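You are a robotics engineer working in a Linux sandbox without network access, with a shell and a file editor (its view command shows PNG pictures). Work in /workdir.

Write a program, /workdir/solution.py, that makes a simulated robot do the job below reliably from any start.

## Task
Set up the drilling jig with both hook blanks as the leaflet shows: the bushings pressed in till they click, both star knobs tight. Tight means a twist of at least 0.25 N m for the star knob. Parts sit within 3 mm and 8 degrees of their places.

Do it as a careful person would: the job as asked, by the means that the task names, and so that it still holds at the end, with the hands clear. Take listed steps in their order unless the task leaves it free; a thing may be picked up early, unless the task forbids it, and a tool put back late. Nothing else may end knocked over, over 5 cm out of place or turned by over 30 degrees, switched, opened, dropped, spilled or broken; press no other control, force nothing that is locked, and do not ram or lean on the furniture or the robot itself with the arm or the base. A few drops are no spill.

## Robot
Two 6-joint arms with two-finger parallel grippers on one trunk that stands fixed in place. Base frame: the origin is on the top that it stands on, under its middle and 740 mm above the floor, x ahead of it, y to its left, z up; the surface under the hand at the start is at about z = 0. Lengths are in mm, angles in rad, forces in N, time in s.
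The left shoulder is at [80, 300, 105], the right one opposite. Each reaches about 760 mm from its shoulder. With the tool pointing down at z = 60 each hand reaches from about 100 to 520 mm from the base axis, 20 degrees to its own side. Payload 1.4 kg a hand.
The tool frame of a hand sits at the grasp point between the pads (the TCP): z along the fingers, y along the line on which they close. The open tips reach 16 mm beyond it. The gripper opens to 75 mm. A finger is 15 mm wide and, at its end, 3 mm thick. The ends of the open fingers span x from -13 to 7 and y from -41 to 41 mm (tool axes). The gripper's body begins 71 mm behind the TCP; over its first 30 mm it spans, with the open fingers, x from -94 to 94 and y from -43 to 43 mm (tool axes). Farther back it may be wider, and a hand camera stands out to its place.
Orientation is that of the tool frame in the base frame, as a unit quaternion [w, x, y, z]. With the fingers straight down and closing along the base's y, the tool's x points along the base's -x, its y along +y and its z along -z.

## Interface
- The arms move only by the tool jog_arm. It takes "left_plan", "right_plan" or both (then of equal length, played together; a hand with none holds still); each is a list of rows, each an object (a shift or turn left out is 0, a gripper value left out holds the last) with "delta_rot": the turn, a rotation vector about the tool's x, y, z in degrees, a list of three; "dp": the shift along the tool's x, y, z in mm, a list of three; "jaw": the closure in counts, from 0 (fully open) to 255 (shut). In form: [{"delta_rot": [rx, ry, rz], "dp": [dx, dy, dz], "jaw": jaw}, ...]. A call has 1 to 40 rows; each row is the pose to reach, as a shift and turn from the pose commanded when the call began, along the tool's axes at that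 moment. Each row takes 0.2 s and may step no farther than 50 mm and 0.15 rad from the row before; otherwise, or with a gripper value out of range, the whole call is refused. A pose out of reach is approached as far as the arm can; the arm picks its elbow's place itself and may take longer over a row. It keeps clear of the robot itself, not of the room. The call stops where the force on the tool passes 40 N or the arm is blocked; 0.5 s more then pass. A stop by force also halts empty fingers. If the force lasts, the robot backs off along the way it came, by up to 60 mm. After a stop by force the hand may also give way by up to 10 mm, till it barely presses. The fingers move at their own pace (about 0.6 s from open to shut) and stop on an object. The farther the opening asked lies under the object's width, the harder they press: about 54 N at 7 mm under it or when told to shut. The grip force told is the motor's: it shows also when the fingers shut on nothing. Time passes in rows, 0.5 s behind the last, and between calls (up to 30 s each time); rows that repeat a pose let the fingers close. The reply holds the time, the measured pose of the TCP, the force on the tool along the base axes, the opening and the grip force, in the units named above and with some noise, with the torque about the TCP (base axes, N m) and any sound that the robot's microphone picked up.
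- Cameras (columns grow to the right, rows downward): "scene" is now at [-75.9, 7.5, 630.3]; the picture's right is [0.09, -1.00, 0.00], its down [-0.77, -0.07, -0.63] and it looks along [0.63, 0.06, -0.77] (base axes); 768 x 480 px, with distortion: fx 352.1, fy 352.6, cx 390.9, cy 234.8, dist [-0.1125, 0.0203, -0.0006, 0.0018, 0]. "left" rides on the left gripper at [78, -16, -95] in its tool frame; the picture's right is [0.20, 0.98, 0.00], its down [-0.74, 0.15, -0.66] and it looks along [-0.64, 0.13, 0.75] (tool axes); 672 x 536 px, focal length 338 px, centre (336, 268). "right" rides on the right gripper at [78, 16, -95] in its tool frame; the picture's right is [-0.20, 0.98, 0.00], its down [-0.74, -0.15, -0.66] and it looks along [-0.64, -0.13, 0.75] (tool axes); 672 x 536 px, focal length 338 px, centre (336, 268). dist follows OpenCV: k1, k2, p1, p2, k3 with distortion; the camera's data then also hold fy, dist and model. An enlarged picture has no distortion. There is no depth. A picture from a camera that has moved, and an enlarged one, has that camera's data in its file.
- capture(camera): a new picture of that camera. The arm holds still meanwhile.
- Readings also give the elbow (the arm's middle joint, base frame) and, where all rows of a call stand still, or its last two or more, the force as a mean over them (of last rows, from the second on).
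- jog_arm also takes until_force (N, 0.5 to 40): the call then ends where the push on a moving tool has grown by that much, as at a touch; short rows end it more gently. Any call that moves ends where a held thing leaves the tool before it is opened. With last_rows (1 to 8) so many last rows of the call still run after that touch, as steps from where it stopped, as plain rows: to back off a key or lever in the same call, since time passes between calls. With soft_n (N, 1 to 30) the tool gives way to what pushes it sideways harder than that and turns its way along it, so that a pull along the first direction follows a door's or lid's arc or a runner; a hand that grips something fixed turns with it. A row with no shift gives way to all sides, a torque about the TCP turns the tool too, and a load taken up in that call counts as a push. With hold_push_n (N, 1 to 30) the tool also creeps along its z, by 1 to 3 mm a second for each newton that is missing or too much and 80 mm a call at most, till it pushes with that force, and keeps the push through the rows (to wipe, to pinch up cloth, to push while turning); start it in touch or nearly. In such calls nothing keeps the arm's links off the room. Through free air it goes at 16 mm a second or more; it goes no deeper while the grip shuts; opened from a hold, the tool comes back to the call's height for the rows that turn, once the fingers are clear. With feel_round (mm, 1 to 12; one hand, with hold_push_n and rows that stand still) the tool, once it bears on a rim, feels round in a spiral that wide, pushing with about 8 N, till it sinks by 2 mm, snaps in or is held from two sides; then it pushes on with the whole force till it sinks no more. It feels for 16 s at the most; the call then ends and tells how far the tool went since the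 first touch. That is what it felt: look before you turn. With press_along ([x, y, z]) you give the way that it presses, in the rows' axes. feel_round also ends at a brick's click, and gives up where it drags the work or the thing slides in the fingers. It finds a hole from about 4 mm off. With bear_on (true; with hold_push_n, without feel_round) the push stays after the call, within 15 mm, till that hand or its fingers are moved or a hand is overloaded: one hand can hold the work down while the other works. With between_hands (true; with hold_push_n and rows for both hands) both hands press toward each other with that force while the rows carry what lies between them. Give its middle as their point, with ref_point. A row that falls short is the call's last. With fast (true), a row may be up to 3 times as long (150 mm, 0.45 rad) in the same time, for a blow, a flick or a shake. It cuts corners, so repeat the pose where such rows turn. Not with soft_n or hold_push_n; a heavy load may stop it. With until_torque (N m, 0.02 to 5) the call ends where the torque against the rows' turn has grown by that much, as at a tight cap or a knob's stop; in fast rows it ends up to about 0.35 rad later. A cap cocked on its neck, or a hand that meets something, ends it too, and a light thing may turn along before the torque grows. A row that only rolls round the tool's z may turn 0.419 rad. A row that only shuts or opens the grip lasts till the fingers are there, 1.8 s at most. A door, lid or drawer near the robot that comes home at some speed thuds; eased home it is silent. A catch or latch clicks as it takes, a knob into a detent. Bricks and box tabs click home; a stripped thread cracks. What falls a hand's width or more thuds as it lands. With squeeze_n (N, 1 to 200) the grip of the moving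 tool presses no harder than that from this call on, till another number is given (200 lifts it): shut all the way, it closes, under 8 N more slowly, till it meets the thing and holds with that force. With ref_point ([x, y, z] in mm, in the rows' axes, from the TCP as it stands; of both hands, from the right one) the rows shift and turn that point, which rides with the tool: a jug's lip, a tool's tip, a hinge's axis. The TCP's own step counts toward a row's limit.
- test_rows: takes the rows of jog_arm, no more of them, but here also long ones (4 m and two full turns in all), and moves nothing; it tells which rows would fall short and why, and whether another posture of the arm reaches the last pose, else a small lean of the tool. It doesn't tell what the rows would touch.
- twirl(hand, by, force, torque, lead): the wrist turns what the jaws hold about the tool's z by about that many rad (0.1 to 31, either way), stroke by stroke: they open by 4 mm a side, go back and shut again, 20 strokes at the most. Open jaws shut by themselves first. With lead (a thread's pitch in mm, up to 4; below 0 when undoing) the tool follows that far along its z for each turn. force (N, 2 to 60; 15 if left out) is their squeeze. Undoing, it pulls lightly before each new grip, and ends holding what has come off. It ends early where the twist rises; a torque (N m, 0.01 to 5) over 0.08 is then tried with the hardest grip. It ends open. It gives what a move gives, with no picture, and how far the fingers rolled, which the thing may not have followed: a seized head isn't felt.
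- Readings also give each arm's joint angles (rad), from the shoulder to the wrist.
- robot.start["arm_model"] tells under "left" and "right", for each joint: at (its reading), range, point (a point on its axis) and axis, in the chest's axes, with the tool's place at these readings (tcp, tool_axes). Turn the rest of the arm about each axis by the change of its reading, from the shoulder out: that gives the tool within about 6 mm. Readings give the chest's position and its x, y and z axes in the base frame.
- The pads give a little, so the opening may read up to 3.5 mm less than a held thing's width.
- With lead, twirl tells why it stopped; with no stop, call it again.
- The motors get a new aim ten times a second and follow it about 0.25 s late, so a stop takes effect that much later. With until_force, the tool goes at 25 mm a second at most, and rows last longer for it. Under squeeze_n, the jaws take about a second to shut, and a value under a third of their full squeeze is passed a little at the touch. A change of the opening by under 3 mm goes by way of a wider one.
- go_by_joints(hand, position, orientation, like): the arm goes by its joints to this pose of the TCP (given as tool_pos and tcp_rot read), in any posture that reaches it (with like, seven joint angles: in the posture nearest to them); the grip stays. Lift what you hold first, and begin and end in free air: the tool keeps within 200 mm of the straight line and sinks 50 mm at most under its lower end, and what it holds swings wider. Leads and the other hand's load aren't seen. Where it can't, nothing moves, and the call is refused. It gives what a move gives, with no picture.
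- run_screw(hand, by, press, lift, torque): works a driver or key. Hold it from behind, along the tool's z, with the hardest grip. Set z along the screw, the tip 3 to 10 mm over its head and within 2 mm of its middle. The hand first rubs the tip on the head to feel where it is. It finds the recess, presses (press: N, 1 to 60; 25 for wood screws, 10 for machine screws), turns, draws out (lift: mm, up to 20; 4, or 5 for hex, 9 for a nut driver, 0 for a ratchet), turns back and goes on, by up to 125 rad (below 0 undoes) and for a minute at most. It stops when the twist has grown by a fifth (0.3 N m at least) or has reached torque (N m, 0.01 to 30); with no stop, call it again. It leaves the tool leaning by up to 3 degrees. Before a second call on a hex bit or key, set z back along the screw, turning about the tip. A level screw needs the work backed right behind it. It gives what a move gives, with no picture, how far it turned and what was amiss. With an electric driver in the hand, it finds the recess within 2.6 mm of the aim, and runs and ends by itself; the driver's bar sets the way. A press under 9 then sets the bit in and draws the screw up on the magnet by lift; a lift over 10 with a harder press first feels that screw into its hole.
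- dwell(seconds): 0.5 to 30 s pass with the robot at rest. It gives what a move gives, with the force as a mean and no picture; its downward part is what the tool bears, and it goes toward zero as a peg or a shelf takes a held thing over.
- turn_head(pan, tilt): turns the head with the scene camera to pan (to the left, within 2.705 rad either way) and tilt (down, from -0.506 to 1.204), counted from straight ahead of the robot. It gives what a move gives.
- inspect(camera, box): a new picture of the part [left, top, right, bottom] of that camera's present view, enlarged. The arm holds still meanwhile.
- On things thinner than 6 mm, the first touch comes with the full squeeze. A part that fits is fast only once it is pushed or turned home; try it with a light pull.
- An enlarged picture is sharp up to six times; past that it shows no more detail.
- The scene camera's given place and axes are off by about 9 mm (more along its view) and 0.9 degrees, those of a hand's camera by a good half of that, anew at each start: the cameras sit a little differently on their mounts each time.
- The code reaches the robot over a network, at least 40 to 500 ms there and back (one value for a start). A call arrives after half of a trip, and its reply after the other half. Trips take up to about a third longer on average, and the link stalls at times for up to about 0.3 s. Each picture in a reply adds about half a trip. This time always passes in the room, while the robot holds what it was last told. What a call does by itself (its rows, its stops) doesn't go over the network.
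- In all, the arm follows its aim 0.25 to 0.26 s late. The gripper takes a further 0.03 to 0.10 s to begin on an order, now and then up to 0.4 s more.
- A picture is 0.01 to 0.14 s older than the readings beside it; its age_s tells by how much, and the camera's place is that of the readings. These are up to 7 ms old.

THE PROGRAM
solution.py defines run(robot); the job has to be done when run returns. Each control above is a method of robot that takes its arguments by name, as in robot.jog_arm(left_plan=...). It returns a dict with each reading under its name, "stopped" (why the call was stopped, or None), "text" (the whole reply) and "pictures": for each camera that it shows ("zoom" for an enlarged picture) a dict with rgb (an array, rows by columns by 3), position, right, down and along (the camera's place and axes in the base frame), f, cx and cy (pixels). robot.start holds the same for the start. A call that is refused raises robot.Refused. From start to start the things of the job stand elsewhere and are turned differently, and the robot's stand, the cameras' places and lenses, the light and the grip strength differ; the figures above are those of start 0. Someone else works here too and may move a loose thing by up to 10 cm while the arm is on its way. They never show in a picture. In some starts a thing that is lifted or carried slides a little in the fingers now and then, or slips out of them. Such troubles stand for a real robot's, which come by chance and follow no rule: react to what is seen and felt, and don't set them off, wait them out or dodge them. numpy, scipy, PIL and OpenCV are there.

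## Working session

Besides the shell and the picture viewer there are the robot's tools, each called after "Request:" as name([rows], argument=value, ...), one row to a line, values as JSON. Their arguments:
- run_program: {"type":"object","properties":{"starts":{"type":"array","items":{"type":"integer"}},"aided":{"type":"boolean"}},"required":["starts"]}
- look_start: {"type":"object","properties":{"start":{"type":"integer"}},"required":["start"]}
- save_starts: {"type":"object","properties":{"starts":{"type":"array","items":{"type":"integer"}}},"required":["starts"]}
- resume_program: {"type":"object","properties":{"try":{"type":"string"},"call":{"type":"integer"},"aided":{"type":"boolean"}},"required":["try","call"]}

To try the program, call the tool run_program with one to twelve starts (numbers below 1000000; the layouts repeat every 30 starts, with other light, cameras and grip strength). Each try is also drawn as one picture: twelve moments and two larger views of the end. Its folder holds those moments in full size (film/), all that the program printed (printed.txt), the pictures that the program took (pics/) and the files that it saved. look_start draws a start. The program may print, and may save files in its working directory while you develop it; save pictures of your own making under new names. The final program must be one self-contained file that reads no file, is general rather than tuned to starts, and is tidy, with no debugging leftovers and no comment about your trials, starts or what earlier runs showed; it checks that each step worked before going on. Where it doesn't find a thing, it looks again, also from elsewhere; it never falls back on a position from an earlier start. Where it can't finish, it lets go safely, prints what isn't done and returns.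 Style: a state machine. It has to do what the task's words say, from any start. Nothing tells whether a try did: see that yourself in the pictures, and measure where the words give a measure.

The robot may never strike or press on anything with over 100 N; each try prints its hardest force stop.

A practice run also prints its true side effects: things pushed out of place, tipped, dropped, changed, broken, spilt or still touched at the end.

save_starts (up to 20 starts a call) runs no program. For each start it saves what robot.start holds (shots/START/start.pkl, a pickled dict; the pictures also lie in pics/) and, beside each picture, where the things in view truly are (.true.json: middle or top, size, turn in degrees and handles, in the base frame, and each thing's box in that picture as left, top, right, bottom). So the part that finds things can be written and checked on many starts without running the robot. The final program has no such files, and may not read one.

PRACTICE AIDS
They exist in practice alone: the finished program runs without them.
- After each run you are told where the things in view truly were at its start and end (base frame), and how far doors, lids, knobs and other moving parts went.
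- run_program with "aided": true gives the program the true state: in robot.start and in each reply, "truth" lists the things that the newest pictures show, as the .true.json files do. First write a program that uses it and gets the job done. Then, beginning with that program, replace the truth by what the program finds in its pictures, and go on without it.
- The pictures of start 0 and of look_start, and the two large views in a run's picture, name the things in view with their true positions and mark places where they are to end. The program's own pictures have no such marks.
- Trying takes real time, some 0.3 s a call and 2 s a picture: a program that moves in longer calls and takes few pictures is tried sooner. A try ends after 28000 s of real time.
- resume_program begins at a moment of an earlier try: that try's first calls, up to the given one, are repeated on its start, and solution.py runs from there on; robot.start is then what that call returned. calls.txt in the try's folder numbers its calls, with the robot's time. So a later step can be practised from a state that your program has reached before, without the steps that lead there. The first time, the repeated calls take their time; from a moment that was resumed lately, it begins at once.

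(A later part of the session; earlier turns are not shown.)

```bash
cd /workdir; cat src/f_arm.py
```

```text
# ---------------------------------------------------------------------------
# The arms: their kinematics, the errors of their readings, and their moves
# ---------------------------------------------------------------------------

LOWER = np.array([-2.583, -1.536, 0.5, -1.536, 0.035, -2.059])
UPPER = np.array([3.019, 2.059, 3.054, 1.536, 3.107, 2.059])
PARKED = np.array([0, -0.45, 1.2, 0, 90 * DEG, 0])
UPPER_ARM, FOREARM, FOREARM_RISE, KNUCKLE = 264.0, 245.0, 60.0, 74.0
WRIST_TO_TOOL = shift(-44, 0, -166.3) @ turn(Y, 180 * DEG)
FOREARM_POINTS = lattice((100, -40, -10), (285, 40, 95), 60)
KNUCKLE_POINTS = np.vstack([lattice((-40, -40, -105), (40, 40, 0), 55), lattice((72, -28, -104), (105, 28, -44), 33)])
# The robot keeps at least these spheres of the hand (centre, radius) off these upright axes (x, y, top).
HAND_SPHERES = np.array([(-35, 0, -56, 129), (91, -17, -86, 68)], float)
NEAR_TRUNK = 55.0       # within so much more, it may hold the hand back too
TRUNK_AXES = np.array([(60, 300, 75), (60, -300, 75), (0, 0, 50)], float)
ROW_SHIFT, ROW_TURN = 44.0, 0.132

# Margins (sideways, below) for the fingertips, the fingers and all that is bulkier.
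TIGHT = ((2, 0.8), (4, 2.5), (8, 5))
EASY = ((6, 0.8), (10, 5), (20, 14))
WIDE = ((14, 14), (14, 14), (20, 16))


def links(side, q):
    """The frames of the upper arm, forearm, knuckle and tool, from the arm's pedestal."""
    q = np.moveaxis(q, -1, 0)
    shoulder = turn(Z, -side * q[0]) @ shift(20) @ turn(Y, q[1])
    elbow = shoulder @ shift(z=UPPER_ARM) @ turn(Y, q[2] - 90 * DEG)
    knuckle = elbow @ shift(FOREARM, 0, FOREARM_RISE) @ turn(Y, q[3] - 90 * DEG)
    wrist = knuckle @ shift(z=-KNUCKLE) @ turn(X, side * (q[4] - 90 * DEG)) @ turn(Z, side * q[5])
    return shoulder, elbow, knuckle, wrist @ WRIST_TO_TOOL


def joints_for(side, tool):
    """The inverse of links; a pose that is too far gives an elbow beyond its limit."""
    wrist = tool @ inv(WRIST_TO_TOOL)
    x, y, z = np.moveaxis(wrist[..., :3, 3], -1, 0)
    swing = np.arctan2(y, x)
    M = turn(Z, -swing) @ wrist
    pitch, spin = np.arctan2(M[..., 0, 2], M[..., 2, 2]), np.arctan2(M[..., 1, 0], M[..., 1, 1])
    roll = -np.arcsin(np.clip(M[..., 1, 2], -1, 1))
    out, up = np.hypot(x, y) - 20 + KNUCKLE * np.sin(pitch), z + KNUCKLE * np.cos(pitch)
    fore = math.hypot(FOREARM, FOREARM_RISE)
    bend = np.arccos(np.clip((out ** 2 + up ** 2 - UPPER_ARM ** 2 - fore ** 2) / (2 * UPPER_ARM * fore), -1, 1))
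    lift = np.arctan2(out, up) - np.arctan2(fore * np.sin(bend), UPPER_ARM + fore * np.cos(bend))
    elbow = bend + math.atan2(FOREARM_RISE, FOREARM)
    return np.stack([-side * swing, lift, elbow, pitch + math.pi - lift - elbow, 90 * DEG + side * roll, side * spin], -1)


def withdrawn(tool, rise):
    """The tool raised between its own pads, so that they slide past what they flank."""
    way = UP - tool[:3, 1] * tool[2, 1]
    return pose(way * rise / way[2]) @ tool


def as_rows(steps):
    return [{'dp': T[:3, 3].tolist(), 'delta_rot': (rot_vector(T) / DEG).tolist()} for T in steps]


class Link:
    """Calls the robot and keeps its latest readings."""

    def __init__(self, robot):
        self.robot, self.readings = robot, dict(robot.start)
        self.clicks = self.pops = 0

    def call(self, control, **arguments):
        try:
            reply = getattr(self.robot, control)(**arguments)
        except self.robot.Refused as refusal:
            raise Trouble(f'{control} was refused: {refusal}') from refusal
        self.readings.update(reply)
        heard = str(reply.get('heard'))
        self.clicks += 'snap' in heard or 'click' in heard
        self.pops += 'pop' in heard
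        return reply

    def capture(self, camera):
        return self.call('capture', camera=camera)['pictures'][camera]

    def enlarge(self, camera, box):
        return self.call('inspect', camera=camera, box=[int(edge) for edge in box])['pictures']['zoom']


class Kinematics:
    """Where an arm's tool truly is, learnt from what its camera sees.

    The errors are a shift and a tilt of the pedestal and an offset of each joint.
    """

    DOUBT = np.r_[15, 15, 12, np.array([1.2, 1.2, 1.2, 0.5, 0.5, 2.8, 2.8, 2.8]) * DEG]
    SCATTER = np.repeat([0.7, 0.2 * DEG], 3)

    def __init__(self, side, site):
        self.side, self.site = side, site
        self.errors, self.covariance = np.zeros(11), np.diag(self.DOUBT ** 2)
        self.sightings = []

    def frames(self, q, errors=None):
        errors = self.errors if errors is None else errors
        return [self._pedestal(errors) @ T for T in links(self.side, q + errors[5:])]

    def joints(self, tool):
        return joints_for(self.side, inv(self._pedestal(self.errors)) @ tool) - self.errors[5:]

    def doubt(self, q):
        """The standard error of the tool's pose, in mm and degrees."""
        rates = self._rates(q[None], self.frames(q[None])[-1])[1][0]
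        return np.sqrt(np.diag(rates @ self.covariance @ rates.T) + 2 * self.SCATTER ** 2) / np.repeat([1, DEG], 3)

    def learn(self, q, tool, information):
        weight = information @ inv(np.eye(6) + np.diag(self.SCATTER ** 2) @ information)
        self.sightings = [s for s in self.sightings if np.abs(s[0] - q).max() > 0.08] + [(q, tool, weight)]
        joints, tools, weights = map(np.array, zip(*self.sightings))
        for attempt in range(5):
            misses, rates = self._rates(joints, tools)
            outlying = np.einsum('ni,nij,nj->n', misses, weights, misses) / 20 if attempt > 1 else np.zeros(len(joints))
            trusted = weights / (1 + outlying)[:, None, None]
            self.covariance = inv(np.einsum('nia,nij,njb->ab', rates, trusted, rates) + np.diag(self.DOUBT ** -2))
            slope = np.einsum('nia,nij,nj->a', rates, trusted, misses) + self.errors / self.DOUBT ** 2
            self.errors = self.errors - self.covariance @ slope

    def _pedestal(self, errors):
        return self.site @ pose(errors[:3], rot_matrix((*errors[3:5], 0)))

    def _rates(self, joints, tools):
        def misses(errors):
            T = self.frames(joints, errors)[-1]
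            return np.hstack([T[:, :3, 3] - tools[:, :3, 3], rot_vector(T @ inv(tools))])

        now = misses(self.errors)
        return now, np.stack([(misses(self.errors + 1e-5 * step) - now) / 1e-5 for step in np.eye(11)], -1)


class Arm:
    def __init__(self, link, name, side):
        self.link, self.name, self.side = link, name, side
        self.stand = shift(60, 300 * side, 105)
        self.model = Kinematics(side, self.stand)
        right, along = np.array([0.2028 * side, 0.9792, 0]), np.array([-0.643, 0.1332 * side, 0.7542])
        axes = Rotation.from_matrix(np.stack([right, np.cross(along, right), along], 1)).as_matrix()
        self.mount = pose((78, -16 * side, -95), axes)
        self.trim = np.eye(4)       # what the latest picture adds to the model, near where it was taken
        self.held, self.hold = None, None
        self.mishaps = []           # poses of the tool at which something went wrong
        self.barred = []            # poses, as they are read, that the robot has found too near its trunk

    # State

    @property
    def reading(self):
        rotation = Rotation.from_quat(np.roll(self.link.readings[f'{self.name}_tcp_rot'], -1)).as_matrix()
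        return inv(self.stand) @ pose(self.link.readings[f'{self.name}_tool_pos'], rotation)

    @property
    def joints(self):
        return joints_for(self.side, self.reading)

    @property
    def tool(self):
        return self.model.frames(self.joints)[-1] @ self.trim

    @property
    def width(self):
        return self.link.readings[f'{self.name}_gripper_width']

    @property
    def parked(self):
        return np.abs(self.joints - PARKED).max() < 0.1

    @property
    def twist(self):
        return abs(self.link.readings[f'{self.name}_torque'][Z])

    def solve(self, tool):
        return self.model.joints(tool @ inv(self.trim))

    def slack(self, q):
        """How far the tightest joint is from its limit, both as it is read and as it truly stands."""
        offsets = self.model.errors[5:]
        return np.minimum(q + np.minimum(offsets, 0) - LOWER, UPPER - q - np.maximum(offsets, 0)).min(-1)

    def sighted(self, tool, information):
        self.model.learn(self.joints, tool, information)
        self.trim = inv(self.model.frames(self.joints)[-1]) @ tool

    def hand_bodies(self):
        fingers = {f'finger {s}': (FINGERS[s, s == self.side], self.tool @ shift(y=s * self.width / 2)) for s in BOTH}
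        return {**fingers, 'finger root': (PALM, self.tool)}

    def limb_bodies(self, count=len(LIMBS)):
        return {f'{self.name} limb {k}': body for k, body in enumerate(zip(LIMBS[:count], self.model.frames(self.joints)))}

    def room(self, terrain, q, opening, margins, load=None):
        """By how much the arm clears the terrain and the robot's own body in each of these postures."""
        _, elbow, knuckle, tool = self.model.frames(q)
        tool = tool @ self.trim
        groups = [*zip([tool] * 3, hand_points(self.side, opening), margins),
                  (elbow, FOREARM_POINTS, margins[2]), (knuckle, KNUCKLE_POINTS, margins[2])]
        if load is not None:
            groups.append((tool, load, margins[0]))
        rooms = [terrain.room(apply(T, points), *margin) for T, points, margin in groups]
        return np.min([*rooms, self.body_room(q) - 2 * margins[0][0]], 0)

    def body_room(self, q):
        """How far the hand is from where the robot would hold it back from its trunk."""
        def room(tool):
            centres = apply(self.stand @ tool, HAND_SPHERES[:, :3] * (1, self.side, 1))[..., None, :]
            aside, over = norm(centres[..., :2] - TRUNK_AXES[:, :2], axis=-1), np.maximum(centres[..., Z] - TRUNK_AXES[:, Z], 0)
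            return (np.hypot(aside, over) - HAND_SPHERES[:, 3:]).min((-1, -2))

        tool, less = links(self.side, q)[-1], 0.0
        for barred in self.barred:
            distance, angle = gap(tool, barred)
            less = np.maximum(less, (room(barred) + 7) * np.exp(-(distance / 80) ** 4 - (angle / 0.5) ** 4))
        return room(tool) - less

    def is_allowed(self, *postures):
        """Whether the hand may take these postures; the robot is asked about the one nearest to its trunk.

        The other arm must be parked.
        """
        postures = np.array(postures)
        rooms = self.body_room(postures)
        if 0 < rooms.min() < NEAR_TRUNK:
            tool = links(self.side, postures[rooms.argmin()])[-1]
            inward = min(apply(inv(self.stand), TRUNK_AXES) - tool[:3, 3], key=norm)
            tool = pose(4 * inward / norm(inward)) @ tool
            reply = self.link.call('test_rows', **{f'{self.name}_plan': as_rows([inv(self.reading) @ tool])})
            if 'no clear posture' in reply['text']:
                self.barred.append(tool)
                return False
        return rooms.min() > 0

    # Moves

    def jog(self, postures, jaw=None, may_touch=False, **guards):
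        """Run through the postures, one row each. Tells whether the call was stopped."""
        origin, targets = self.reading, links(self.side, np.reshape(postures, (-1, 6)))[-1]
        while len(targets):
            steps = inv(origin) @ targets[:40]
            count = np.argmax(np.r_[gap(steps, np.eye(4))[1] > 2.9, True])
            rows = as_rows(steps[:count])
            if jaw is not None:
                rows[0]['jaw'] = round(255 * (1 - jaw / FULL_OPENING))
            reply = self.link.call('jog_arm', **{f'{self.name}_plan': rows}, **guards)
            if self.held:
                self.held.pose = self.tool @ self.hold
            if "robot's body" in reply['text']:
                self.barred.append(self.reading)
            origin, targets = targets[count - 1], targets[count:]
            stop = reply['stopped'] or 'out of reach' in reply['text'] and 'it fell short'
            # An arm that has arrived may still be told as blocked, if its joints are read far off.
            if stop and not ('blocked' in stop and not len(targets) and gap(self.reading, origin)[0] < 6):
                if not may_touch:
                    raise Trouble(f'the {self.name} arm was stopped: {stop}')
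                return True
        return False

    def glide(self, *goals, pace=30.0, **options):
        """Move the tool in straight lines, by at most so many mm a row."""
        tools = [self.tool]
        for goal in goals:
            distance, angle = gap(tools[-1], goal)
            tools.extend(between(tools[-1], goal, max(1, math.ceil(max(distance / pace, angle / 0.1)))))
        postures = self.solve(np.array(tools[1:]))
        if self.slack(postures).min() < min(0.012, self.slack(self.joints) - 0.005):
            raise NoWay(f'the {self.name} arm cannot reach there')
        return self.jog(postures, **options)

    def rise(self, height, **options):
        """Raise the tool between its own pads, leaning it no more than the joints' limits ask."""
        goal = withdrawn(self.tool, height)
        leans = sorted(lattice((-0.4, -0.4, -0.08), (0.4, 0.4, 0.08), 0.04), key=norm)
        goals = (about(goal[:3, 3], lean) @ goal for lean in leans)
        self.glide(next((T for T in goals if self.slack(self.solve(T)) > 0.03), goal), **options)

    def settle(self, goal, within=0.4):
        """Make up for what friction has kept the arm short of its goal."""
        distance, angle = gap(self.tool, goal)
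        if distance > within or angle > within * DEG:
            self.glide(goal, may_touch=True)

    def press(self, force, postures):
        """Bear straight down while running through the postures."""
        self.jog(postures, may_touch=True, hold_push_n=force, press_along=(-self.tool[2, :3]).tolist())

    def spiral(self, centre, radius, rounds, swing=0.0):
        """Postures that circle in to a pose, swinging to and fro about the upright if asked.

        They leave each joint in the middle of its friction and backlash.
        """
        radii = np.linspace(radius, 0.5, 6 * rounds)
        offsets = radii[:, None] * np.tile(ring(circle(1, count=6), 0), (rounds, 1))
        swings = swing * radii / radius * np.sin(np.arange(len(radii)) * 90 * DEG)
        tools = [about(centre[:3, 3], UP * angle, offset) @ centre for angle, offset in zip(swings, offsets)]
        return self.solve(np.array([*tools, centre]))

    def set_jaw(self, opening, **options):
        self.jog([self.joints], jaw=opening, **options)

    def above(self, tool, rise):
        for q in self.postures_above(tool, rise):
            if self.is_allowed(q):
                return q
        raise NoWay(f'the {self.name} arm cannot reach there')

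    def postures_above(self, tool, rise):
        """Reachable postures that much higher than the pose, the least changed first."""
        inward = (self.model.site[:3, 3] - tool[:3, 3]) * (1, 1, 0)
        inward /= norm(inward)
        changes = sorted(((lean, pull) for lean in (0, 8, 16, 24, 34, 46, -12, -24) for pull in (0, 30, 80, -40)),
                         key=lambda change: abs(change[0]) / 10 + abs(change[1]) / 20)
        q = self.solve(np.array([about(tool[:3, 3], np.cross(UP, inward) * lean * DEG, inward * pull + UP * rise) @ tool
                                 for lean, pull in changes]))
        return q[(self.slack(q) > 0.06) & (self.body_room(q) > 4)]

    def travel(self, goal, terrain, jaw=None):
        """Go to a posture, over whatever lies on the way."""
        opening = max(self.width, jaw or 0)
        load = apply(self.hold, self.held.kind.bulk) if self.held else None

        def room(a, b, margins):
            return self.room(terrain, np.linspace(a, b, 2 + int(np.abs(a - b).max() / 0.015)), opening, margins, load)

        def ways_up(q):
            tool, ways = self.model.frames(q)[-1] @ self.trim, [q]
            floor = min(room(q, q, TIGHT)[0], 0) - 0.5
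            for height in (110, 135, 165, 200, 250, 300):
                if height > tool[2, 3] + 10:
                    ways += [via for via in self.postures_above(tool, height - tool[2, 3])[:6] if room(q, via, TIGHT).min() > floor][:2]
            return ways

        start = self.joints
        ends = ways_up(goal)
        routes = [(start, up, *corner, down, goal) for up in ways_up(start) for down in ends
                  for corner in ([], [np.r_[down[0], up[1:]]], [np.r_[up[0], down[1:]]])]
        for route in sorted(routes, key=lambda way: np.sum(np.abs(np.diff(way, axis=0)).max(1) ** 0.9)):
            legs = list(zip(route[1:-2], route[2:-1]))
            if all(room(a, b, WIDE).min() > 0 for a, b in legs) and all(self.is_allowed(*np.linspace(*leg, 30)) for leg in legs):
                return self.follow(route[1:], jaw=jaw)
        raise NoWay(f'the {self.name} arm finds no clear way')

    def follow(self, route, **options):
        """Move the joints evenly from each posture of the route to the next."""
        postures = [self.joints]
        for q in route:
            tools = links(self.side, np.linspace(postures[-1], q, 21))[-1]
            distance, angle = gap(tools[:-1], tools[1:])
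            count = math.ceil(20 * max(distance.max() / ROW_SHIFT, angle.max() / ROW_TURN) - 0.01)
            postures.extend(np.linspace(postures[-1], q, count + 1)[1:])
        if np.abs(route[-1] - postures[0]).max() > 0.3:
            self.trim = np.eye(4)
        self.jog(postures[1:] or postures, **options)
```

```bash
cd /workdir; cat src/g_plan.py src/h_find.py
```

```text
# ---------------------------------------------------------------------------
# Planning: which arm takes a part by which grip, and where it is put down on
# the way if no single grip brings it to its seat
# ---------------------------------------------------------------------------

Goal = enum.Enum('Goal', 'SEAT GROUND HAND')
STAND_OFF = 70.0    # how far a hand keeps back from a part in the other hand, before and after its grip


@dataclass
class Transfer:
    arm: Arm
    pinch: Pinch
    pick: np.ndarray    # poses of the tool
    put: np.ndarray
    goal: Goal
    skew: float = 0.0   # by how much the shutting fingers have to turn the part square

    @property
    def opening(self):
        return self.pinch.opening(self.skew)


class Planner:
    RELAY_COST = 12.0
    SKEWS = np.array([0, 15, -15, 30, -30]) * DEG

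    def __init__(self, world, arms, part, seat):
        self.arms, self.part, self.kind = arms, part, part.kind
        self.terrain = world.terrain(without=part)
        self.trunk = np.array([thing.pose[:2, 3] for thing in world.things.values() if thing.shape in (POST, PEDESTAL)])
        self.tools = np.array([grip.tool for grip in self.kind.grips])
        self.costs = np.array([grip.cost for grip in self.kind.grips])
        fit = np.array([not grip.pinch.cost and -grip.tool[2, 2] > math.cos(31 * DEG) for grip in self.kind.grips])
        costs, self.puts = self.holds(shift(z=seat.let_go) @ world.seat_pose(seat), seat.entry + 6 - seat.let_go)
        self.onward = np.where(fit, costs, math.inf)
        self.final = np.isfinite(self.onward)
        self.has_relays, self.choices = False, 0

    def holds(self, T, rise=None, skew=0.0):
        """For each arm and grip: what it costs to hold the part at T and a little higher, and the tool's pose."""
        rise = rise or self.kind.clearance(T)
        tools = (T @ self.kind.twins)[:, None] @ (self.tools @ turn(Z, skew))
        openings = np.array([grip.pinch.opening(skew) for grip in self.kind.grips])
        steep, askew = -tools[..., 2, 2], np.abs(tools[..., 2, 1])
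        usable = (steep > 0.6) & (askew < 0.55) & ((openings < FULL_OPENING) | (skew == 0))
        upright = np.where(usable, self.costs + 9 * (1 - steep) + 12 * askew ** 2, math.inf)
        costs = np.array([upright] * len(self.arms))
        for arm, cost in zip(self.arms, costs):
            for opening in np.unique(openings):
                live = np.isfinite(cost) & (openings == opening)
                cost[live] += self.strain(arm, tools[live], rise, opening)
        twin, grips = costs.argmin(1), np.arange(len(self.tools))
        return costs.min(1), tools[twin, grips]

    def strain(self, arm, tools, rise, opening):
        q = arm.solve(tools)
        higher = arm.solve(shift(z=rise) @ tools)
        free, clear = (np.minimum(measure(q), measure(higher)) for measure in (arm.slack, arm.body_room))
        cost = 3 * np.maximum(1 - free / 0.3, 0) ** 2 + 0.15 * np.maximum(NEAR_TRUNK - clear, 0) + 0.05 * np.abs(q[:, 5])
        cost[(free < 0.07) | (clear < 3)] = math.inf
        for mishap in arm.mishaps:
            distance, angle = gap(tools, mishap)
            cost += 8 * np.exp(-(distance / 40) ** 2 - (angle / (20 * DEG)) ** 2)
        for margins, penalty in ((TIGHT, math.inf), (EASY, 2.0)):
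            live = np.isfinite(cost)
            cost[live] += np.where(arm.room(self.terrain, q[live], opening, margins) < 0, penalty, 0)
        return cost

    def pointing(self, point, distance, opening, leans):
        """The arm and the pose of its tool that best point the fingers at a point from a distance."""
        leaned = turn(Y, math.pi + np.array(leans) * DEG) @ shift(z=-distance)
        tools = (pose(point) @ turn(Z, LEANS[::2])[:, None] @ leaned).reshape(-1, 4, 4)
        costs = np.array([self.strain(arm, tools, 25, opening) for arm in self.arms]) + 20 * (1 + tools[:, 2, 2])
        if not np.isfinite(costs).any():
            raise NoWay(f'no hand can get over the {self.kind.name}')
        arm, best = np.unravel_index(costs.argmin(), costs.shape)
        return self.arms[arm], tools[best]

    def resting_places(self):
        """Poses on free, level ground, or on a free pair of rails, in which the part would stay."""
        kind, upright = self.kind, self.part.pose[2, 2] > 0.3
        for x, y in lattice((-200, -330), (100, 330), 55):
            for number, rest in enumerate(kind.rests[:1] if upright else kind.rests):
                for yaw in [0] if kind.round and number == 0 else range(0, 360, 30):
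                    T = shift(x, y) @ turn(Z, yaw * DEG) @ rest
                    ground = self.terrain.height(apply(T, kind.bulk * (0.6 if kind.long else 1.2))).min()
                    if ground < BOARD_TOP + 1 and self.terrain.height(apply(T, kind.bulk), 18).max() < ground + 1:
                        yield shift(z=ground - kind.lowest(T)) @ T
        for y, yaw in itertools.product(RAILS_Y if kind.long else (), (0, 180)):
            T = shift(0, y, RAIL_TOP + kind.size[Z] / 2) @ turn(Z, yaw * DEG)
            if self.terrain.height(apply(T, kind.bulk), 8).max() < RAIL_TOP + 1:
                yield T

    def disloyalty(self, arm, picks, earlier):
        """A cost for changing an earlier choice, which grows each time."""
        if not earlier:
            return 0.0
        return 2 * self.choices ** 2 * (np.minimum(gap(picks, earlier.pick)[1], 0.6) if arm is earlier.arm else 1)

    def exposure(self, places):
        """A cost for lying near the robot's trunk, where a part that gets moved may end out of reach."""
        return 0.06 * np.maximum(250 - norm(places[:, None, :2, 3] - self.trunk, axis=-1).min(1), 0)

    def add_relays(self):
        """Work back from the seat, through the resting places, to the cost of going on with each grip."""
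        self.has_relays = True
        places = np.array(list(self.resting_places()))
        if not len(places):
            return
        picks, tools = map(np.array, zip(*map(self.holds, places)))
        # A part that is let go a little askew still falls into its resting pose.
        index = np.arange(len(self.tools)).reshape(-1, len(LEANS))
        near = np.array([np.roll(index, steps, 1).ravel() for steps in (0, 1, -1, 2, -2)])
        options = picks[:, :, near] + np.array([0, 2, 2, 4, 4])[:, None]
        puts, leaned = options.min(2), near[options.argmin(2), np.arange(len(self.tools))]
        for _ in range(3):
            remainders = (picks + self.onward).min((1, 2)) + self.exposure(places) + self.RELAY_COST
            totals = puts + remainders[:, None, None]
            for arm, grip in np.argwhere(totals.min(0) < self.onward):
                place = totals[:, arm, grip].argmin()
                self.onward[arm, grip], self.final[arm, grip] = totals[place, arm, grip], False
                self.puts[arm, grip] = tools[place, arm, leaned[place, arm, grip]]

    def transfer(self, earlier=None):
        """The best next transfer, if there is any. If it is for the hand that hovers, the robot has allowed it."""
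        rise = shift(z=self.kind.clearance(self.part.pose))
        while (best := self.best_transfer(earlier)) and earlier and best.arm is earlier.arm:
            if all(best.arm.is_allowed(best.arm.solve(tool)) for tool in (best.pick, rise @ best.pick)):
                break
        self.choices += 1
        return best

    def best_transfer(self, earlier):
        costs, picks = map(np.array, zip(*(self.holds(self.part.pose, skew=skew) for skew in self.SKEWS)))
        costs += 55 * np.abs(self.SKEWS)[:, None, None]
        for number, arm in enumerate(self.arms):
            costs[:, number] += self.disloyalty(arm, picks[:, number], earlier)
        overturned = self.kind.long and self.part.pose[2, 2] < 0.7
        if not (overturned or self.has_relays) and (costs + self.onward).min() > self.RELAY_COST + 2:
            self.add_relays()
        costs += [0 if grip.pinch.cost else math.inf for grip in self.kind.grips] if overturned else self.onward
        if not np.isfinite(costs).any():
            return None
        skew, arm, grip = best = np.unravel_index(costs.argmin(), costs.shape)
        goal = Goal.HAND if overturned else Goal.SEAT if self.final[arm, grip] else Goal.GROUND
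        return Transfer(self.arms[arm], self.kind.grips[grip].pinch, picks[best], self.puts[arm, grip], goal, self.SKEWS[skew])

    def meeting(self, giver):
        """The tool's pose that offers the held part's face to the other hand, and that hand's transfer."""
        taker = next(arm for arm in self.arms if arm is not giver)
        middle = pose((giver.model.site[:3, 3] + taker.model.site[:3, 3]) / 2)
        places = middle @ np.array([shift(*offset) for offset in lattice((180, -50, 100), (280, 50, 100), 50)])
        facings = turn(Z, np.arange(-45, 46, 15) * DEG) @ turn(X, giver.side * 90 * DEG)
        offers = ((places[:, None] @ facings)[:, :, None] @ turn(Z, LEANS[::2])).reshape(-1, 4, 4)
        costs = self.strain(giver, offers @ inv(giver.hold), 0, giver.width)
        costs[self.terrain.room(apply(offers, self.kind.bulk[::7]), 20, 20) < 0] = math.inf
        offers, costs = offers[np.argsort(costs)[:300]], np.sort(costs)[:300]
        grips = [grip for grip in self.kind.grips if grip.cost == 0 and -grip.tool[2, 2] > 0.95]
        tools = (offers[:, None] @ self.kind.twins)[:, :, None] @ np.array([grip.tool for grip in grips])
        tools = tools.reshape(len(offers), -1, 4, 4)
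        strains = [self.strain(taker, tools.reshape(-1, 4, 4) @ shift(z=-back), 0, FULL_OPENING) for back in (0, STAND_OFF)]
        costs = costs[:, None] + np.max(strains, 0).reshape(len(offers), -1)
        if not np.isfinite(costs).any():
            raise NoWay(f'the hands cannot meet to turn the {self.kind.name} over')
        best = np.unravel_index(costs.argmin(), costs.shape)
        return offers[best[0]] @ inv(giver.hold), Transfer(taker, grips[0].pinch, tools[best], tools[best], Goal.GROUND)

    def way_out(self, transfer):
        """The transfer, changed so that it ends with the held part put down nearby, or where it came from."""
        arm, kind = transfer.arm, self.kind
        tools = np.array([T @ kind.twins @ inv(arm.hold) for T in self.resting_places()]).reshape(-1, 4, 4)
        tools = tools[tools[:, 2, 2] < -0.5]
        distance, angle = gap(tools, arm.tool)
        costs = self.strain(arm, shift(z=2) @ tools, 30, transfer.opening) + self.exposure(tools @ arm.hold) + distance / 100 + angle
        put = tools[costs.argmin()] if np.isfinite(costs).any() else transfer.pick
        return Transfer(arm, transfer.pinch, transfer.pick, put, Goal.GROUND, transfer.skew)


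STROKE_STEP = 7.5 * DEG
KNOB_OPENING = 54.0


def plan_stroke(arms, terrain, knob):
    """The arm and the grips, in the knob's frame, of the longest clockwise stroke. Earlier arms are preferred."""
    yaws = turn(Z, -np.arange(96) * STROKE_STEP)
    best, merit = None, 3
    for rank, arm in enumerate(arms):
        for grip in (grip for grip in KNOB.grips if grip.cost == 0 and -grip.tool[2, 2] > 0.9):
            q = arm.solve(knob @ yaws @ grip.tool)
            free = (arm.slack(q) > 0.08) & (arm.room(terrain, q, KNOB_OPENING, EASY) > 0)
            for start, end in np.flatnonzero(np.diff(np.r_[0, free, 0])).reshape(-1, 2):
                worth = end - start - 8 * rank - 30 * abs(grip.tool[2, 0])
                if worth > merit:
                    best, merit = (arm, (yaws @ grip.tool)[start:end]), worth
    if not best:
        raise Trouble('no arm can turn the knob')
    return best


# ---------------------------------------------------------------------------
# Finding things whose place is not yet known
# ---------------------------------------------------------------------------

LARGE_SURFACES = [MATERIALS.index(name) for name in ('table', 'board', 'base')]
SCREENS = [MATERIALS.index(name) for name in ('unknown', 'robot', 'finger', 'paper')]


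def find_board(view):
    """The rough pose of the board, from the green patches that fit within its size."""
    redness = cv2.blur(tones(view.rgb)[..., 1], (3, 3))
    green = cv2.morphologyEx((redness < np.median(redness) - 0.11).astype(np.uint8), cv2.MORPH_OPEN, np.ones((3, 3)))
    outlines = cv2.findContours(green, cv2.RETR_EXTERNAL, cv2.CHAIN_APPROX_SIMPLE)[0]
    points = np.zeros((0, 2), np.float32)
    for outline in sorted(outlines, key=cv2.contourArea, reverse=True)[:6]:
        more = np.vstack([points, view.on_plane(outline[:, 0], BOARD_TOP)[:, :2]]).astype(np.float32)
        if np.all(np.sort(cv2.minAreaRect(more)[1]) < np.add(BOARD_SIZE, 45)):
            points = more
    if not len(points):
        raise Trouble('the build board is not in view')
    middle, _, angle = cv2.minAreaRect(points)
    return shift(*middle) @ turn(Z, ((angle + 45) % 90 - 45) * DEG)


def find_leaflet(view, bodies):
    """The pose of the leaflet, which stands somewhere behind the board."""
    guesses = [shift(167, y) for y in range(-160, 161, 40)]
    fits = [align([view], {**bodies, 'leaflet': (LEAFLET, T)}, ['leaflet'], T[:3, 3], (8, 16, 0.1, 0.1, 0.1, 3))
            for T in guesses]
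    fit, guess = max(zip(fits, guesses), key=lambda pair: pair[0].support)
    if fit.support < 0.6:
        raise Trouble('the leaflet is not in view')
    return fit.move @ guess


def evened_tones(view, material):
    """The tones of a view, less its colour cast and the slow changes of light across it."""
    tone = tones(view.rgb)
    v, u = np.nonzero(np.isin(material[::6, ::6], LARGE_SURFACES))
    if len(u) < 200:
        return tone
    excess = tone[6 * v, 6 * u] - COLOURS[material[6 * v, 6 * u], :3]
    tone, excess = tone - np.median(excess, 0), excess - np.median(excess, 0)

    def powers(u, v):
        u, v = np.broadcast_arrays(2 * u / view.width - 1, 2 * v / view.height - 1)
        return np.stack([u * 0 + 1, u, v, u * u, u * v, v * v], -1).astype(np.float32)

    terms, light = powers(6 * u, 6 * v), np.zeros((6, 3))
    for _ in range(4):
        weight = 1 / (1 + np.sum(((excess - terms @ light) / (0.12, 0.05, 0.05)) ** 2, 1, keepdims=True)) ** 2
        light = np.linalg.solve(terms.T @ (weight * terms) + 10 * np.eye(6), terms.T @ (weight * excess))
    return tone - powers(np.arange(view.width), np.arange(view.height)[:, None]) @ light.astype(np.float32)


@dataclass
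class Find:
    pose: np.ndarray
    score: float        # how sure it is that there is such a part
    merit: float        # how well this attitude explains the picture


class Finder:
    """Finds, by a colour of theirs, the loose parts of one kind that a view shows in front of the given bodies."""

    def __init__(self, view, kind, colour, bodies, terrain):
        self.view, self.kind, self.bodies, self.terrain = view, kind, bodies, terrain
        self.colour, self.marks = MATERIALS.index(colour), kind.marks[colour]
        drawing = Drawing(view, bodies)
        material = drawing.materials[drawing.face]
        tone = evened_tones(view, material)
        play = np.ones((2 * round(2 * view.f * np.median(drawing.nearness)) + 3,) * 2, np.uint8)
        rivals = 0.3 * np.max([likeness(tone, MATERIALS.index(other.material)) for other in KINDS if other is not kind], 0)
        for number in np.setdiff1d(material, SCREENS):
            near = cv2.dilate((material == number).astype(np.uint8), play) > 0
            rivals[near] = np.maximum(rivals[near], likeness(tone[near], number))
        self.open = cv2.dilate(np.isin(material, SCREENS).astype(np.uint8), play) == 0
        # From -1 to 1 for each pixel: whether it suits the part rather than anything else that may be there.
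        odds = (likeness(tone, self.colour) + 0.02) / (rivals + 0.02)
        self.clues = (np.clip(np.log(odds), -1, 1) * self.open).astype(np.float32)

    def finds(self, expected=None, within=math.inf):
        """All the parts in view, or within reach of an expected pose, the surest first."""
        blobs = cv2.morphologyEx((self.clues > 0.4).astype(np.uint8), cv2.MORPH_OPEN, np.ones((3, 3)))
        _, labels, stats, middles = cv2.connectedComponentsWithStats(blobs)
        finds, least_area = [], 0.12 * ConvexHull(np.vstack(self.marks)[:, :2]).volume
        for k in 1 + np.argsort(-stats[1:, cv2.CC_STAT_AREA])[:8]:
            place = self.ground(middles[k])
            area = stats[k, cv2.CC_STAT_AREA] * (self.view.project(place)[1] / self.view.f) ** 2
            fresh = all(norm(find.pose[:3, 3] - place) > 0.8 * self.kind.radius for find in finds)
            if fresh and area > least_area and (expected is None or norm(place - expected[:3, 3]) < within):
                guesses = self.guesses(place, 2 if self.kind.long else 6) + ([] if expected is None else [expected])
                find = self.best([self.fitted(T @ spin, labels == k) for T in guesses for spin in self.kind.spins], expected)
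                flips = (X, Y, Z) if self.kind.long else ()
                finds.append(self.best([find, *(self.fitted(find.pose @ turn(axis, math.pi), labels == k) for axis in flips)], expected))
        return sorted(finds, key=lambda find: -find.score)

    def best(self, finds, expected):
        def agrees(T):
            return expected is not None and gap(self.kind.nearest_twin(expected, T), T)[1] < 20 * DEG

        return max(finds, key=lambda find: find.merit * (1.1 if agrees(find.pose) and not self.kind.long else 1))

    def ground(self, uv):
        """The middle of a part that lies on the terrain behind a pixel."""
        levels = np.arange(70.0, -1, -1)
        points = np.array([self.view.on_plane(uv, z + self.kind.size[Z] / 2) for z in levels])
        return points[np.argmax((levels <= self.terrain.height(points, -6) + 0.5) | (levels == 0))]

    def guesses(self, place, count):
        """The few unlike poses near a place whose silhouettes cover the most clues."""
        view, kind = self.view, self.kind
        middle, depth = view.project(place)
        reach = 1.25 * kind.radius * view.f / depth
        scale, half = min(30 / reach, 1.0), round(min(30, reach))
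        warp = np.column_stack([np.eye(2) * scale, 2 * half - middle * scale])
        patch = cv2.warpAffine(cv2.blur(self.clues, (int(1 / scale) | 1,) * 2), warp, (4 * half, 4 * half))
        ranked = []
        for attitude, odds in kind.attitudes:
            T = shift(*view.on_plane(middle, place[Z] - kind.size[Z] / 2 - kind.lowest(attitude))) @ attitude
            silhouette = np.zeros((2 * half, 2 * half), np.float32)
            for mark in self.marks:
                uv = (view.project(apply(T, mark))[0] - middle) * scale + half
                cv2.fillConvexPoly(silhouette, cv2.convexHull((16 * uv).astype(np.int32)), 1, shift=4)
            _, covered, _, spot = cv2.minMaxLoc(cv2.matchTemplate(patch, silhouette, cv2.TM_CCORR))
            T[:3, 3] = view.on_plane(middle + (np.array(spot) - half) / scale, T[2, 3])
            ranked.append((covered * odds, T))
        ranked = [T for _, T in sorted(ranked, key=lambda pair: -pair[0])]
        guesses = [T for side in BOTH for T in [T for T in ranked if side * T[2, 2] > 0.999][:1]]
        for T in ranked:
            if len(guesses) < count and all(gap(kind.nearest_twin(other, T), T)[1] > 35 * DEG for other in guesses):
                guesses.append(T)
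        return guesses

    def fitted(self, T, blob):
        """The pose near T in which the part's edges meet the picture's, and how well it covers its blob."""
        kind = self.kind
        sigma = (7, 4, 4, 8, 4, 3) if kind.long else (2, 2, 2, 10, 10, 7)
        fit = align([self.view], {**self.bodies, 'part': (kind.shape, T)}, ['part'], T[:3, 3], sigma, T[:3, :3])
        T = fit.move @ T
        drawing = Drawing(self.view, {'part': (kind.shape, T)})
        drawn = (drawing.materials == self.colour)[drawing.face] & self.open
        agreement = np.sum(self.clues[drawn] + 1) / 2 / max(np.sum(drawn | blob), 1)
        whole = cv2.contourArea(cv2.convexHull(self.view.project(apply(T, np.vstack(self.marks)))[0].astype(np.float32)))
        score = fit.support * agreement * min(2.5 * drawn.sum() / (whole + 1), 1)
        merit = math.sqrt(score) * self.resemblance(drawing, T, drawn | blob) * (1 if abs(T[2, 2]) > 0.98 else 0.93)
        return Find(self.rested(T), score, merit)

    def resemblance(self, drawing, T, region):
        """How well all edges of the drawn part, the inner ones too, correlate with the picture's in a region."""
        edges = Edges(drawing, {'part': (self.kind.shape, T)}, ['part'], 1)
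        blur = max(0.45 * self.view.f / self.view.project(T[:3, 3])[1], 1.0)
        left, top, width, height = cv2.boundingRect(cv2.dilate(region.astype(np.uint8), np.ones((9, 9), np.uint8)))
        if not len(edges.uv) or not width:
            return 0.0
        box = np.s_[top:top + height, left:left + width]
        down, across = np.gradient(cv2.GaussianBlur(tones(self.view.rgb[box]), (0, 0), 0.4 * blur), axis=(0, 1))
        slope = (across + 1j * down) * blur
        seen = np.sum(slope ** 2, -1) / (np.sum(np.abs(slope) ** 2, -1) + 0.01)
        drawn = np.zeros(self.open.shape, complex)
        u, v = np.round(edges.uv).astype(int).T
        drawn[v, u] = (edges.normal @ (1, 1j)) ** 2
        inside = (cv2.dilate(region[box].astype(np.uint8), np.ones((5, 5), np.uint8)) & self.open[box])[..., None]
        a, b = (cv2.GaussianBlur(np.dstack([field.real, field.imag]), (0, 0), k * blur) * inside for field, k in ((seen, 0.5), (drawn[box], 0.9)))
        return max(np.sum(a * b) / (norm(a) * norm(b) + 1e-9), 0.0)

    def rested(self, T):
        """Level a pose that is nearly level, and slide it along its line of sight till it rests on the terrain."""
        for axis in [Z] if self.kind.round else [Y, Z]:
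            tilt = turn_onto(T[:3, axis], UP * np.sign(T[2, axis]))
            if norm(tilt) < (10 if self.kind.round else 5) * DEG and abs(T[Z, X]) * self.kind.radius < 4:
                T = about(T[:3, 3], tilt) @ T
        sight = T[:3, 3] - self.view.pose[:3, 3]
        moves = np.arange(-15, 15, 0.25)[:, None] * sight / sight[2]
        room = self.terrain.room(apply(T, self.kind.shape.points[::3]) + moves[:, None], -2, 0)
        return shift(*moves[np.argmin(np.abs(room))]) @ T
```

```bash
cd /workdir; cat src/i_sight.py
```

```text
# ---------------------------------------------------------------------------
# Looking
# ---------------------------------------------------------------------------

SCENE_SIZE = (768, 480)
FAINT, FAIR, SURE = 0.2, 0.42, 0.65     # scores of a find
SEEN = 0.5      # the least support with which a fit counts
BACKLASH = (2.5, 2.5, 2, 0.55, 0.55, 0.55)    # the least doubt of a hand's pose, in mm and degrees


class Sight:
    """Takes pictures and keeps the world and the arms' models true to them."""

    def __init__(self, link, world, arms):
        self.link, self.world, self.arms = link, world, arms
        self.wide = {}      # the latest whole view of each camera
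        self.phantoms = []  # places where a closer look showed no part

    def bodies(self, arm=None, without=None):
        """All that an arm's camera, or else the scene camera, may show."""
        robot = {name: body for each in self.arms for name, body in each.limb_bodies(2 if each is arm else 4).items()}
        if arm and arm.held:
            arm.held.pose = arm.tool @ arm.hold
        return {**self.world.bodies(without), **robot, **(arm.hand_bodies() if arm else {})}

    def closer(self, camera, point, radius):
        """An enlarged picture of what lies within the radius of a point."""
        view = self.wide[camera]
        middle, depth = view.project(point)
        size = np.array([view.width, view.height])
        half = size / 2 * np.clip(2 * radius * view.f / depth / view.height, 1 / 6, 1)
        middle = np.clip(middle, half, size - half)
        return View(self.link.enlarge(camera, (*(middle - half), *(middle + half))), view.pose)

    # The scene camera; the arms must be parked

    def locate_board(self, pan, tilt):
        """Fix the scene camera, the robot and the leaflet in the frame of the board."""
        self.link.call('turn_head', pan=pan, tilt=tilt)
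        picture = self.link.enlarge('scene', (0, 0, *SCENE_SIZE))
        axes = Rotation.from_matrix(np.stack([picture['right'], picture['down'], picture['along']], 1))
        given = pose(picture['position'], axes.as_matrix())
        view = self.wide['scene'] = View(picture, given)
        view.pose = inv(find_board(view)) @ given
        fit = align([view], World().bodies(), ['board', 'fittings', 'base'], (0, 0, 0), (10, 10, 10, 1, 1, 1.5), riders=['table'])
        if fit.support < SEEN:
            raise Trouble('the build board is not in view')
        view.pose = inv(fit.move) @ view.pose
        facing = turn(Z, heading(view.pose @ inv(given)))
        robot = pose((view.pose[:3, 3] - apply(facing, given[:3, 3])) * (1, 1, 0)) @ facing
        self.place_robot(robot)
        bodies, feet = self.bodies(), [f'{arm.name} foot' for arm in self.arms]
        fit = align([view], bodies, feet, robot[:3, 3], (8, 8, 0.01, 0.01, 0.01, 0.8), riders=set(bodies) - set(World().things))
        if fit.support > SEEN:
            self.place_robot(fit.move @ robot)
        self.world.add('leaflet', LEAFLET, find_leaflet(view, self.bodies(without=self.world.things.get('leaflet'))))

    def place_robot(self, T):
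        self.world.add('post', POST, T)
        for arm in self.arms:
            arm.model.site = T @ arm.stand
            self.world.add(f'{arm.name} pedestal', PEDESTAL, arm.model.site)
            self.world.add(f'{arm.name} foot', FOOT, arm.model.site)

    def survey(self):
        """Find the loose parts anew. A part that was seen before and is hidden now is kept."""
        world = self.world
        ahead = apply(world.things['post'].pose, (310, 0, 0))[X]
        views = [self.closer('scene', np.array([ahead, y, BOARD_TOP]), 215) for y in (320, 0, -320)]
        earlier = world.loose()
        for part in earlier:
            world.remove(part)
        for kind in KINDS:
            self.take_stock(views, kind)
        for part in earlier:
            if self.is_missing(part.kind, part.pose):
                world.add_part(part.kind, part.pose)

    def take_stock(self, views, kind, arm=None):
        """Add the missing parts of a kind that the views show, after a closer look at any doubtful one."""
        def finds(view, colour, *near):
            return Finder(view, kind, colour, self.bodies(arm), self.world.terrain()).finds(*near)

        def trust(find):
            return find.score - 0.12 * sum(norm(find.pose[:3, 3] - place) < 25 for place in self.phantoms)

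        for colour in kind.marks:
            found = [find for view in views if self.world.missing(kind) for find in finds(view, colour)]
            for find in sorted(found, key=trust, reverse=True):
                if trust(find) > FAINT and self.is_missing(kind, find.pose):
                    if find.score < SURE:
                        view = self.closer(arm.name if arm else 'scene', find.pose[:3, 3], kind.radius + 25)
                        find = max([find, *finds(view, colour, find.pose, kind.radius + 8)], key=trust)
                    if trust(find) > FAIR:
                        self.world.add_part(kind, find.pose)

    def is_missing(self, kind, T):
        """Whether a part at this pose is one that is needed and not known yet."""
        return self.world.missing(kind) and all(gap(part.pose, T)[0] > kind.size[Y] for part in self.world.loose(kind))

    # The cameras on the hands

    def capture(self, arm):
        self.wide[arm.name] = View(self.link.capture(arm.name), arm.tool @ arm.mount)
        return self.wide[arm.name]

    def close_up(self, arm, thing, margin=12):
        self.wide[arm.name].pose = arm.tool @ arm.mount
        return self.closer(arm.name, thing.pose[:3, 3], thing.kind.radius + margin)

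    def locate_fingers(self, arm):
        """Find out how the camera sits on its hand."""
        view, bodies = self.capture(arm), arm.hand_bodies()
        fit = align([view], bodies, ['finger 1', 'finger -1'], view.pose[:3, 3], (5, 5, 5, 0.3, 0.3, 0.3), riders=bodies)
        if fit.support < SEEN:
            raise Trouble(f'the {arm.name} camera does not show its fingers')
        arm.mount = inv(fit.move @ arm.tool) @ view.pose

    def register(self, arm, view, doubt):
        """The fit of the board and the jig in a view from the hand, if it can be trusted."""
        fit = align([view], self.bodies(arm), self.world.landmarks(), arm.tool[:3, 3], doubt,
                    riders=self.world.bodies(without=arm.held))
        return fit if fit.support > (0.62 if doubt[0] > 4 else SEEN) and fit.count > 80 else None

    def look(self, arm):
        """A picture from the hand, with the hand located by the board and the jig in it."""
        view = self.capture(arm)
        fit = self.register(arm, view, np.clip(arm.model.doubt(arm.joints), BACKLASH, (12, 12, 10, 3.5, 3.5, 3.5)))
        if fit:
            arm.sighted(inv(fit.move) @ arm.tool, fit.information)
            view.pose = arm.tool @ arm.mount
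        return view

    def locate(self, arm, part):
        """Find a loose part from the hand that hovers near it; it may have been moved."""
        def find(view, within):
            for colour in part.kind.marks:
                finder = Finder(view, part.kind, colour, self.bodies(arm, without=part), self.world.terrain(without=part))
                if (finds := finder.finds(part.pose, within)) and finds[0].score > 0.75 * FAIR:
                    part.pose = finds[0].pose
                    return True
            return False

        view = self.look(arm)
        seen = find(view, 140)
        if not part.kind.long:
            view = self.close_up(arm, part, 20)
            seen = find(view, part.kind.radius + 8)
        if not (seen or self.refit(arm, view, part, (2, 2, 2, 5, 5, 4), least=0.7)):
            self.phantoms.append(part.pose[:3, 3])
            self.world.remove(part)
            raise Trouble(f'the {part.kind.name} is not where it was seen')

    def refit(self, arm, view, thing, sigma, axes=np.eye(3), riders=(), spins=(np.eye(4),), least=SEEN):
        """Move a thing to where the view shows it, if it does; it may have made any of the spins."""
        bodies, names = self.bodies(arm), [rider.name for rider in riders]
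        fit, spin = max(((align([view], {**bodies, thing.name: (thing.shape, thing.pose @ spin)}, [thing.name],
                                thing.pose[:3, 3], sigma, axes, names), spin) for spin in spins), key=lambda pair: pair[0].support)
        if fit.support > least:
            thing.pose = thing.pose @ spin
            for moved in (thing, *riders):
                moved.pose = fit.move @ moved.pose
            if thing is arm.held:
                arm.hold = inv(arm.tool) @ thing.pose
        return fit.support > least

    def check_hold(self, arm):
        """Find out how the part lies in the fingers."""
        view = self.close_up(arm, arm.held)
        for _ in range(4):
            before = arm.hold
            if not any(self.refit(arm, view, arm.held, sigma, arm.tool[:3, :3])
                       for sigma in ((2, 0.6, 1.5, 2, 3, 1.5), (6, 1, 5, 4, 12, 3))):
                raise Trouble(f'the {arm.held.kind.name} is not seen in the fingers')
            if gap(before, arm.hold)[0] < 0.8:
                break

    def borne_pose(self, arm):
        """Where the held part is while it bears on something, so that the arm yields unseen by its readings."""
        view = self.capture(arm)
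        fit = self.register(arm, view, BACKLASH)
        self.refit(arm, view, arm.held, (0.7, 0.3, 0.7, 1, 2, 0.5), arm.tool[:3, :3])
        return (inv(fit.move) if fit else np.eye(4)) @ arm.held.pose
```

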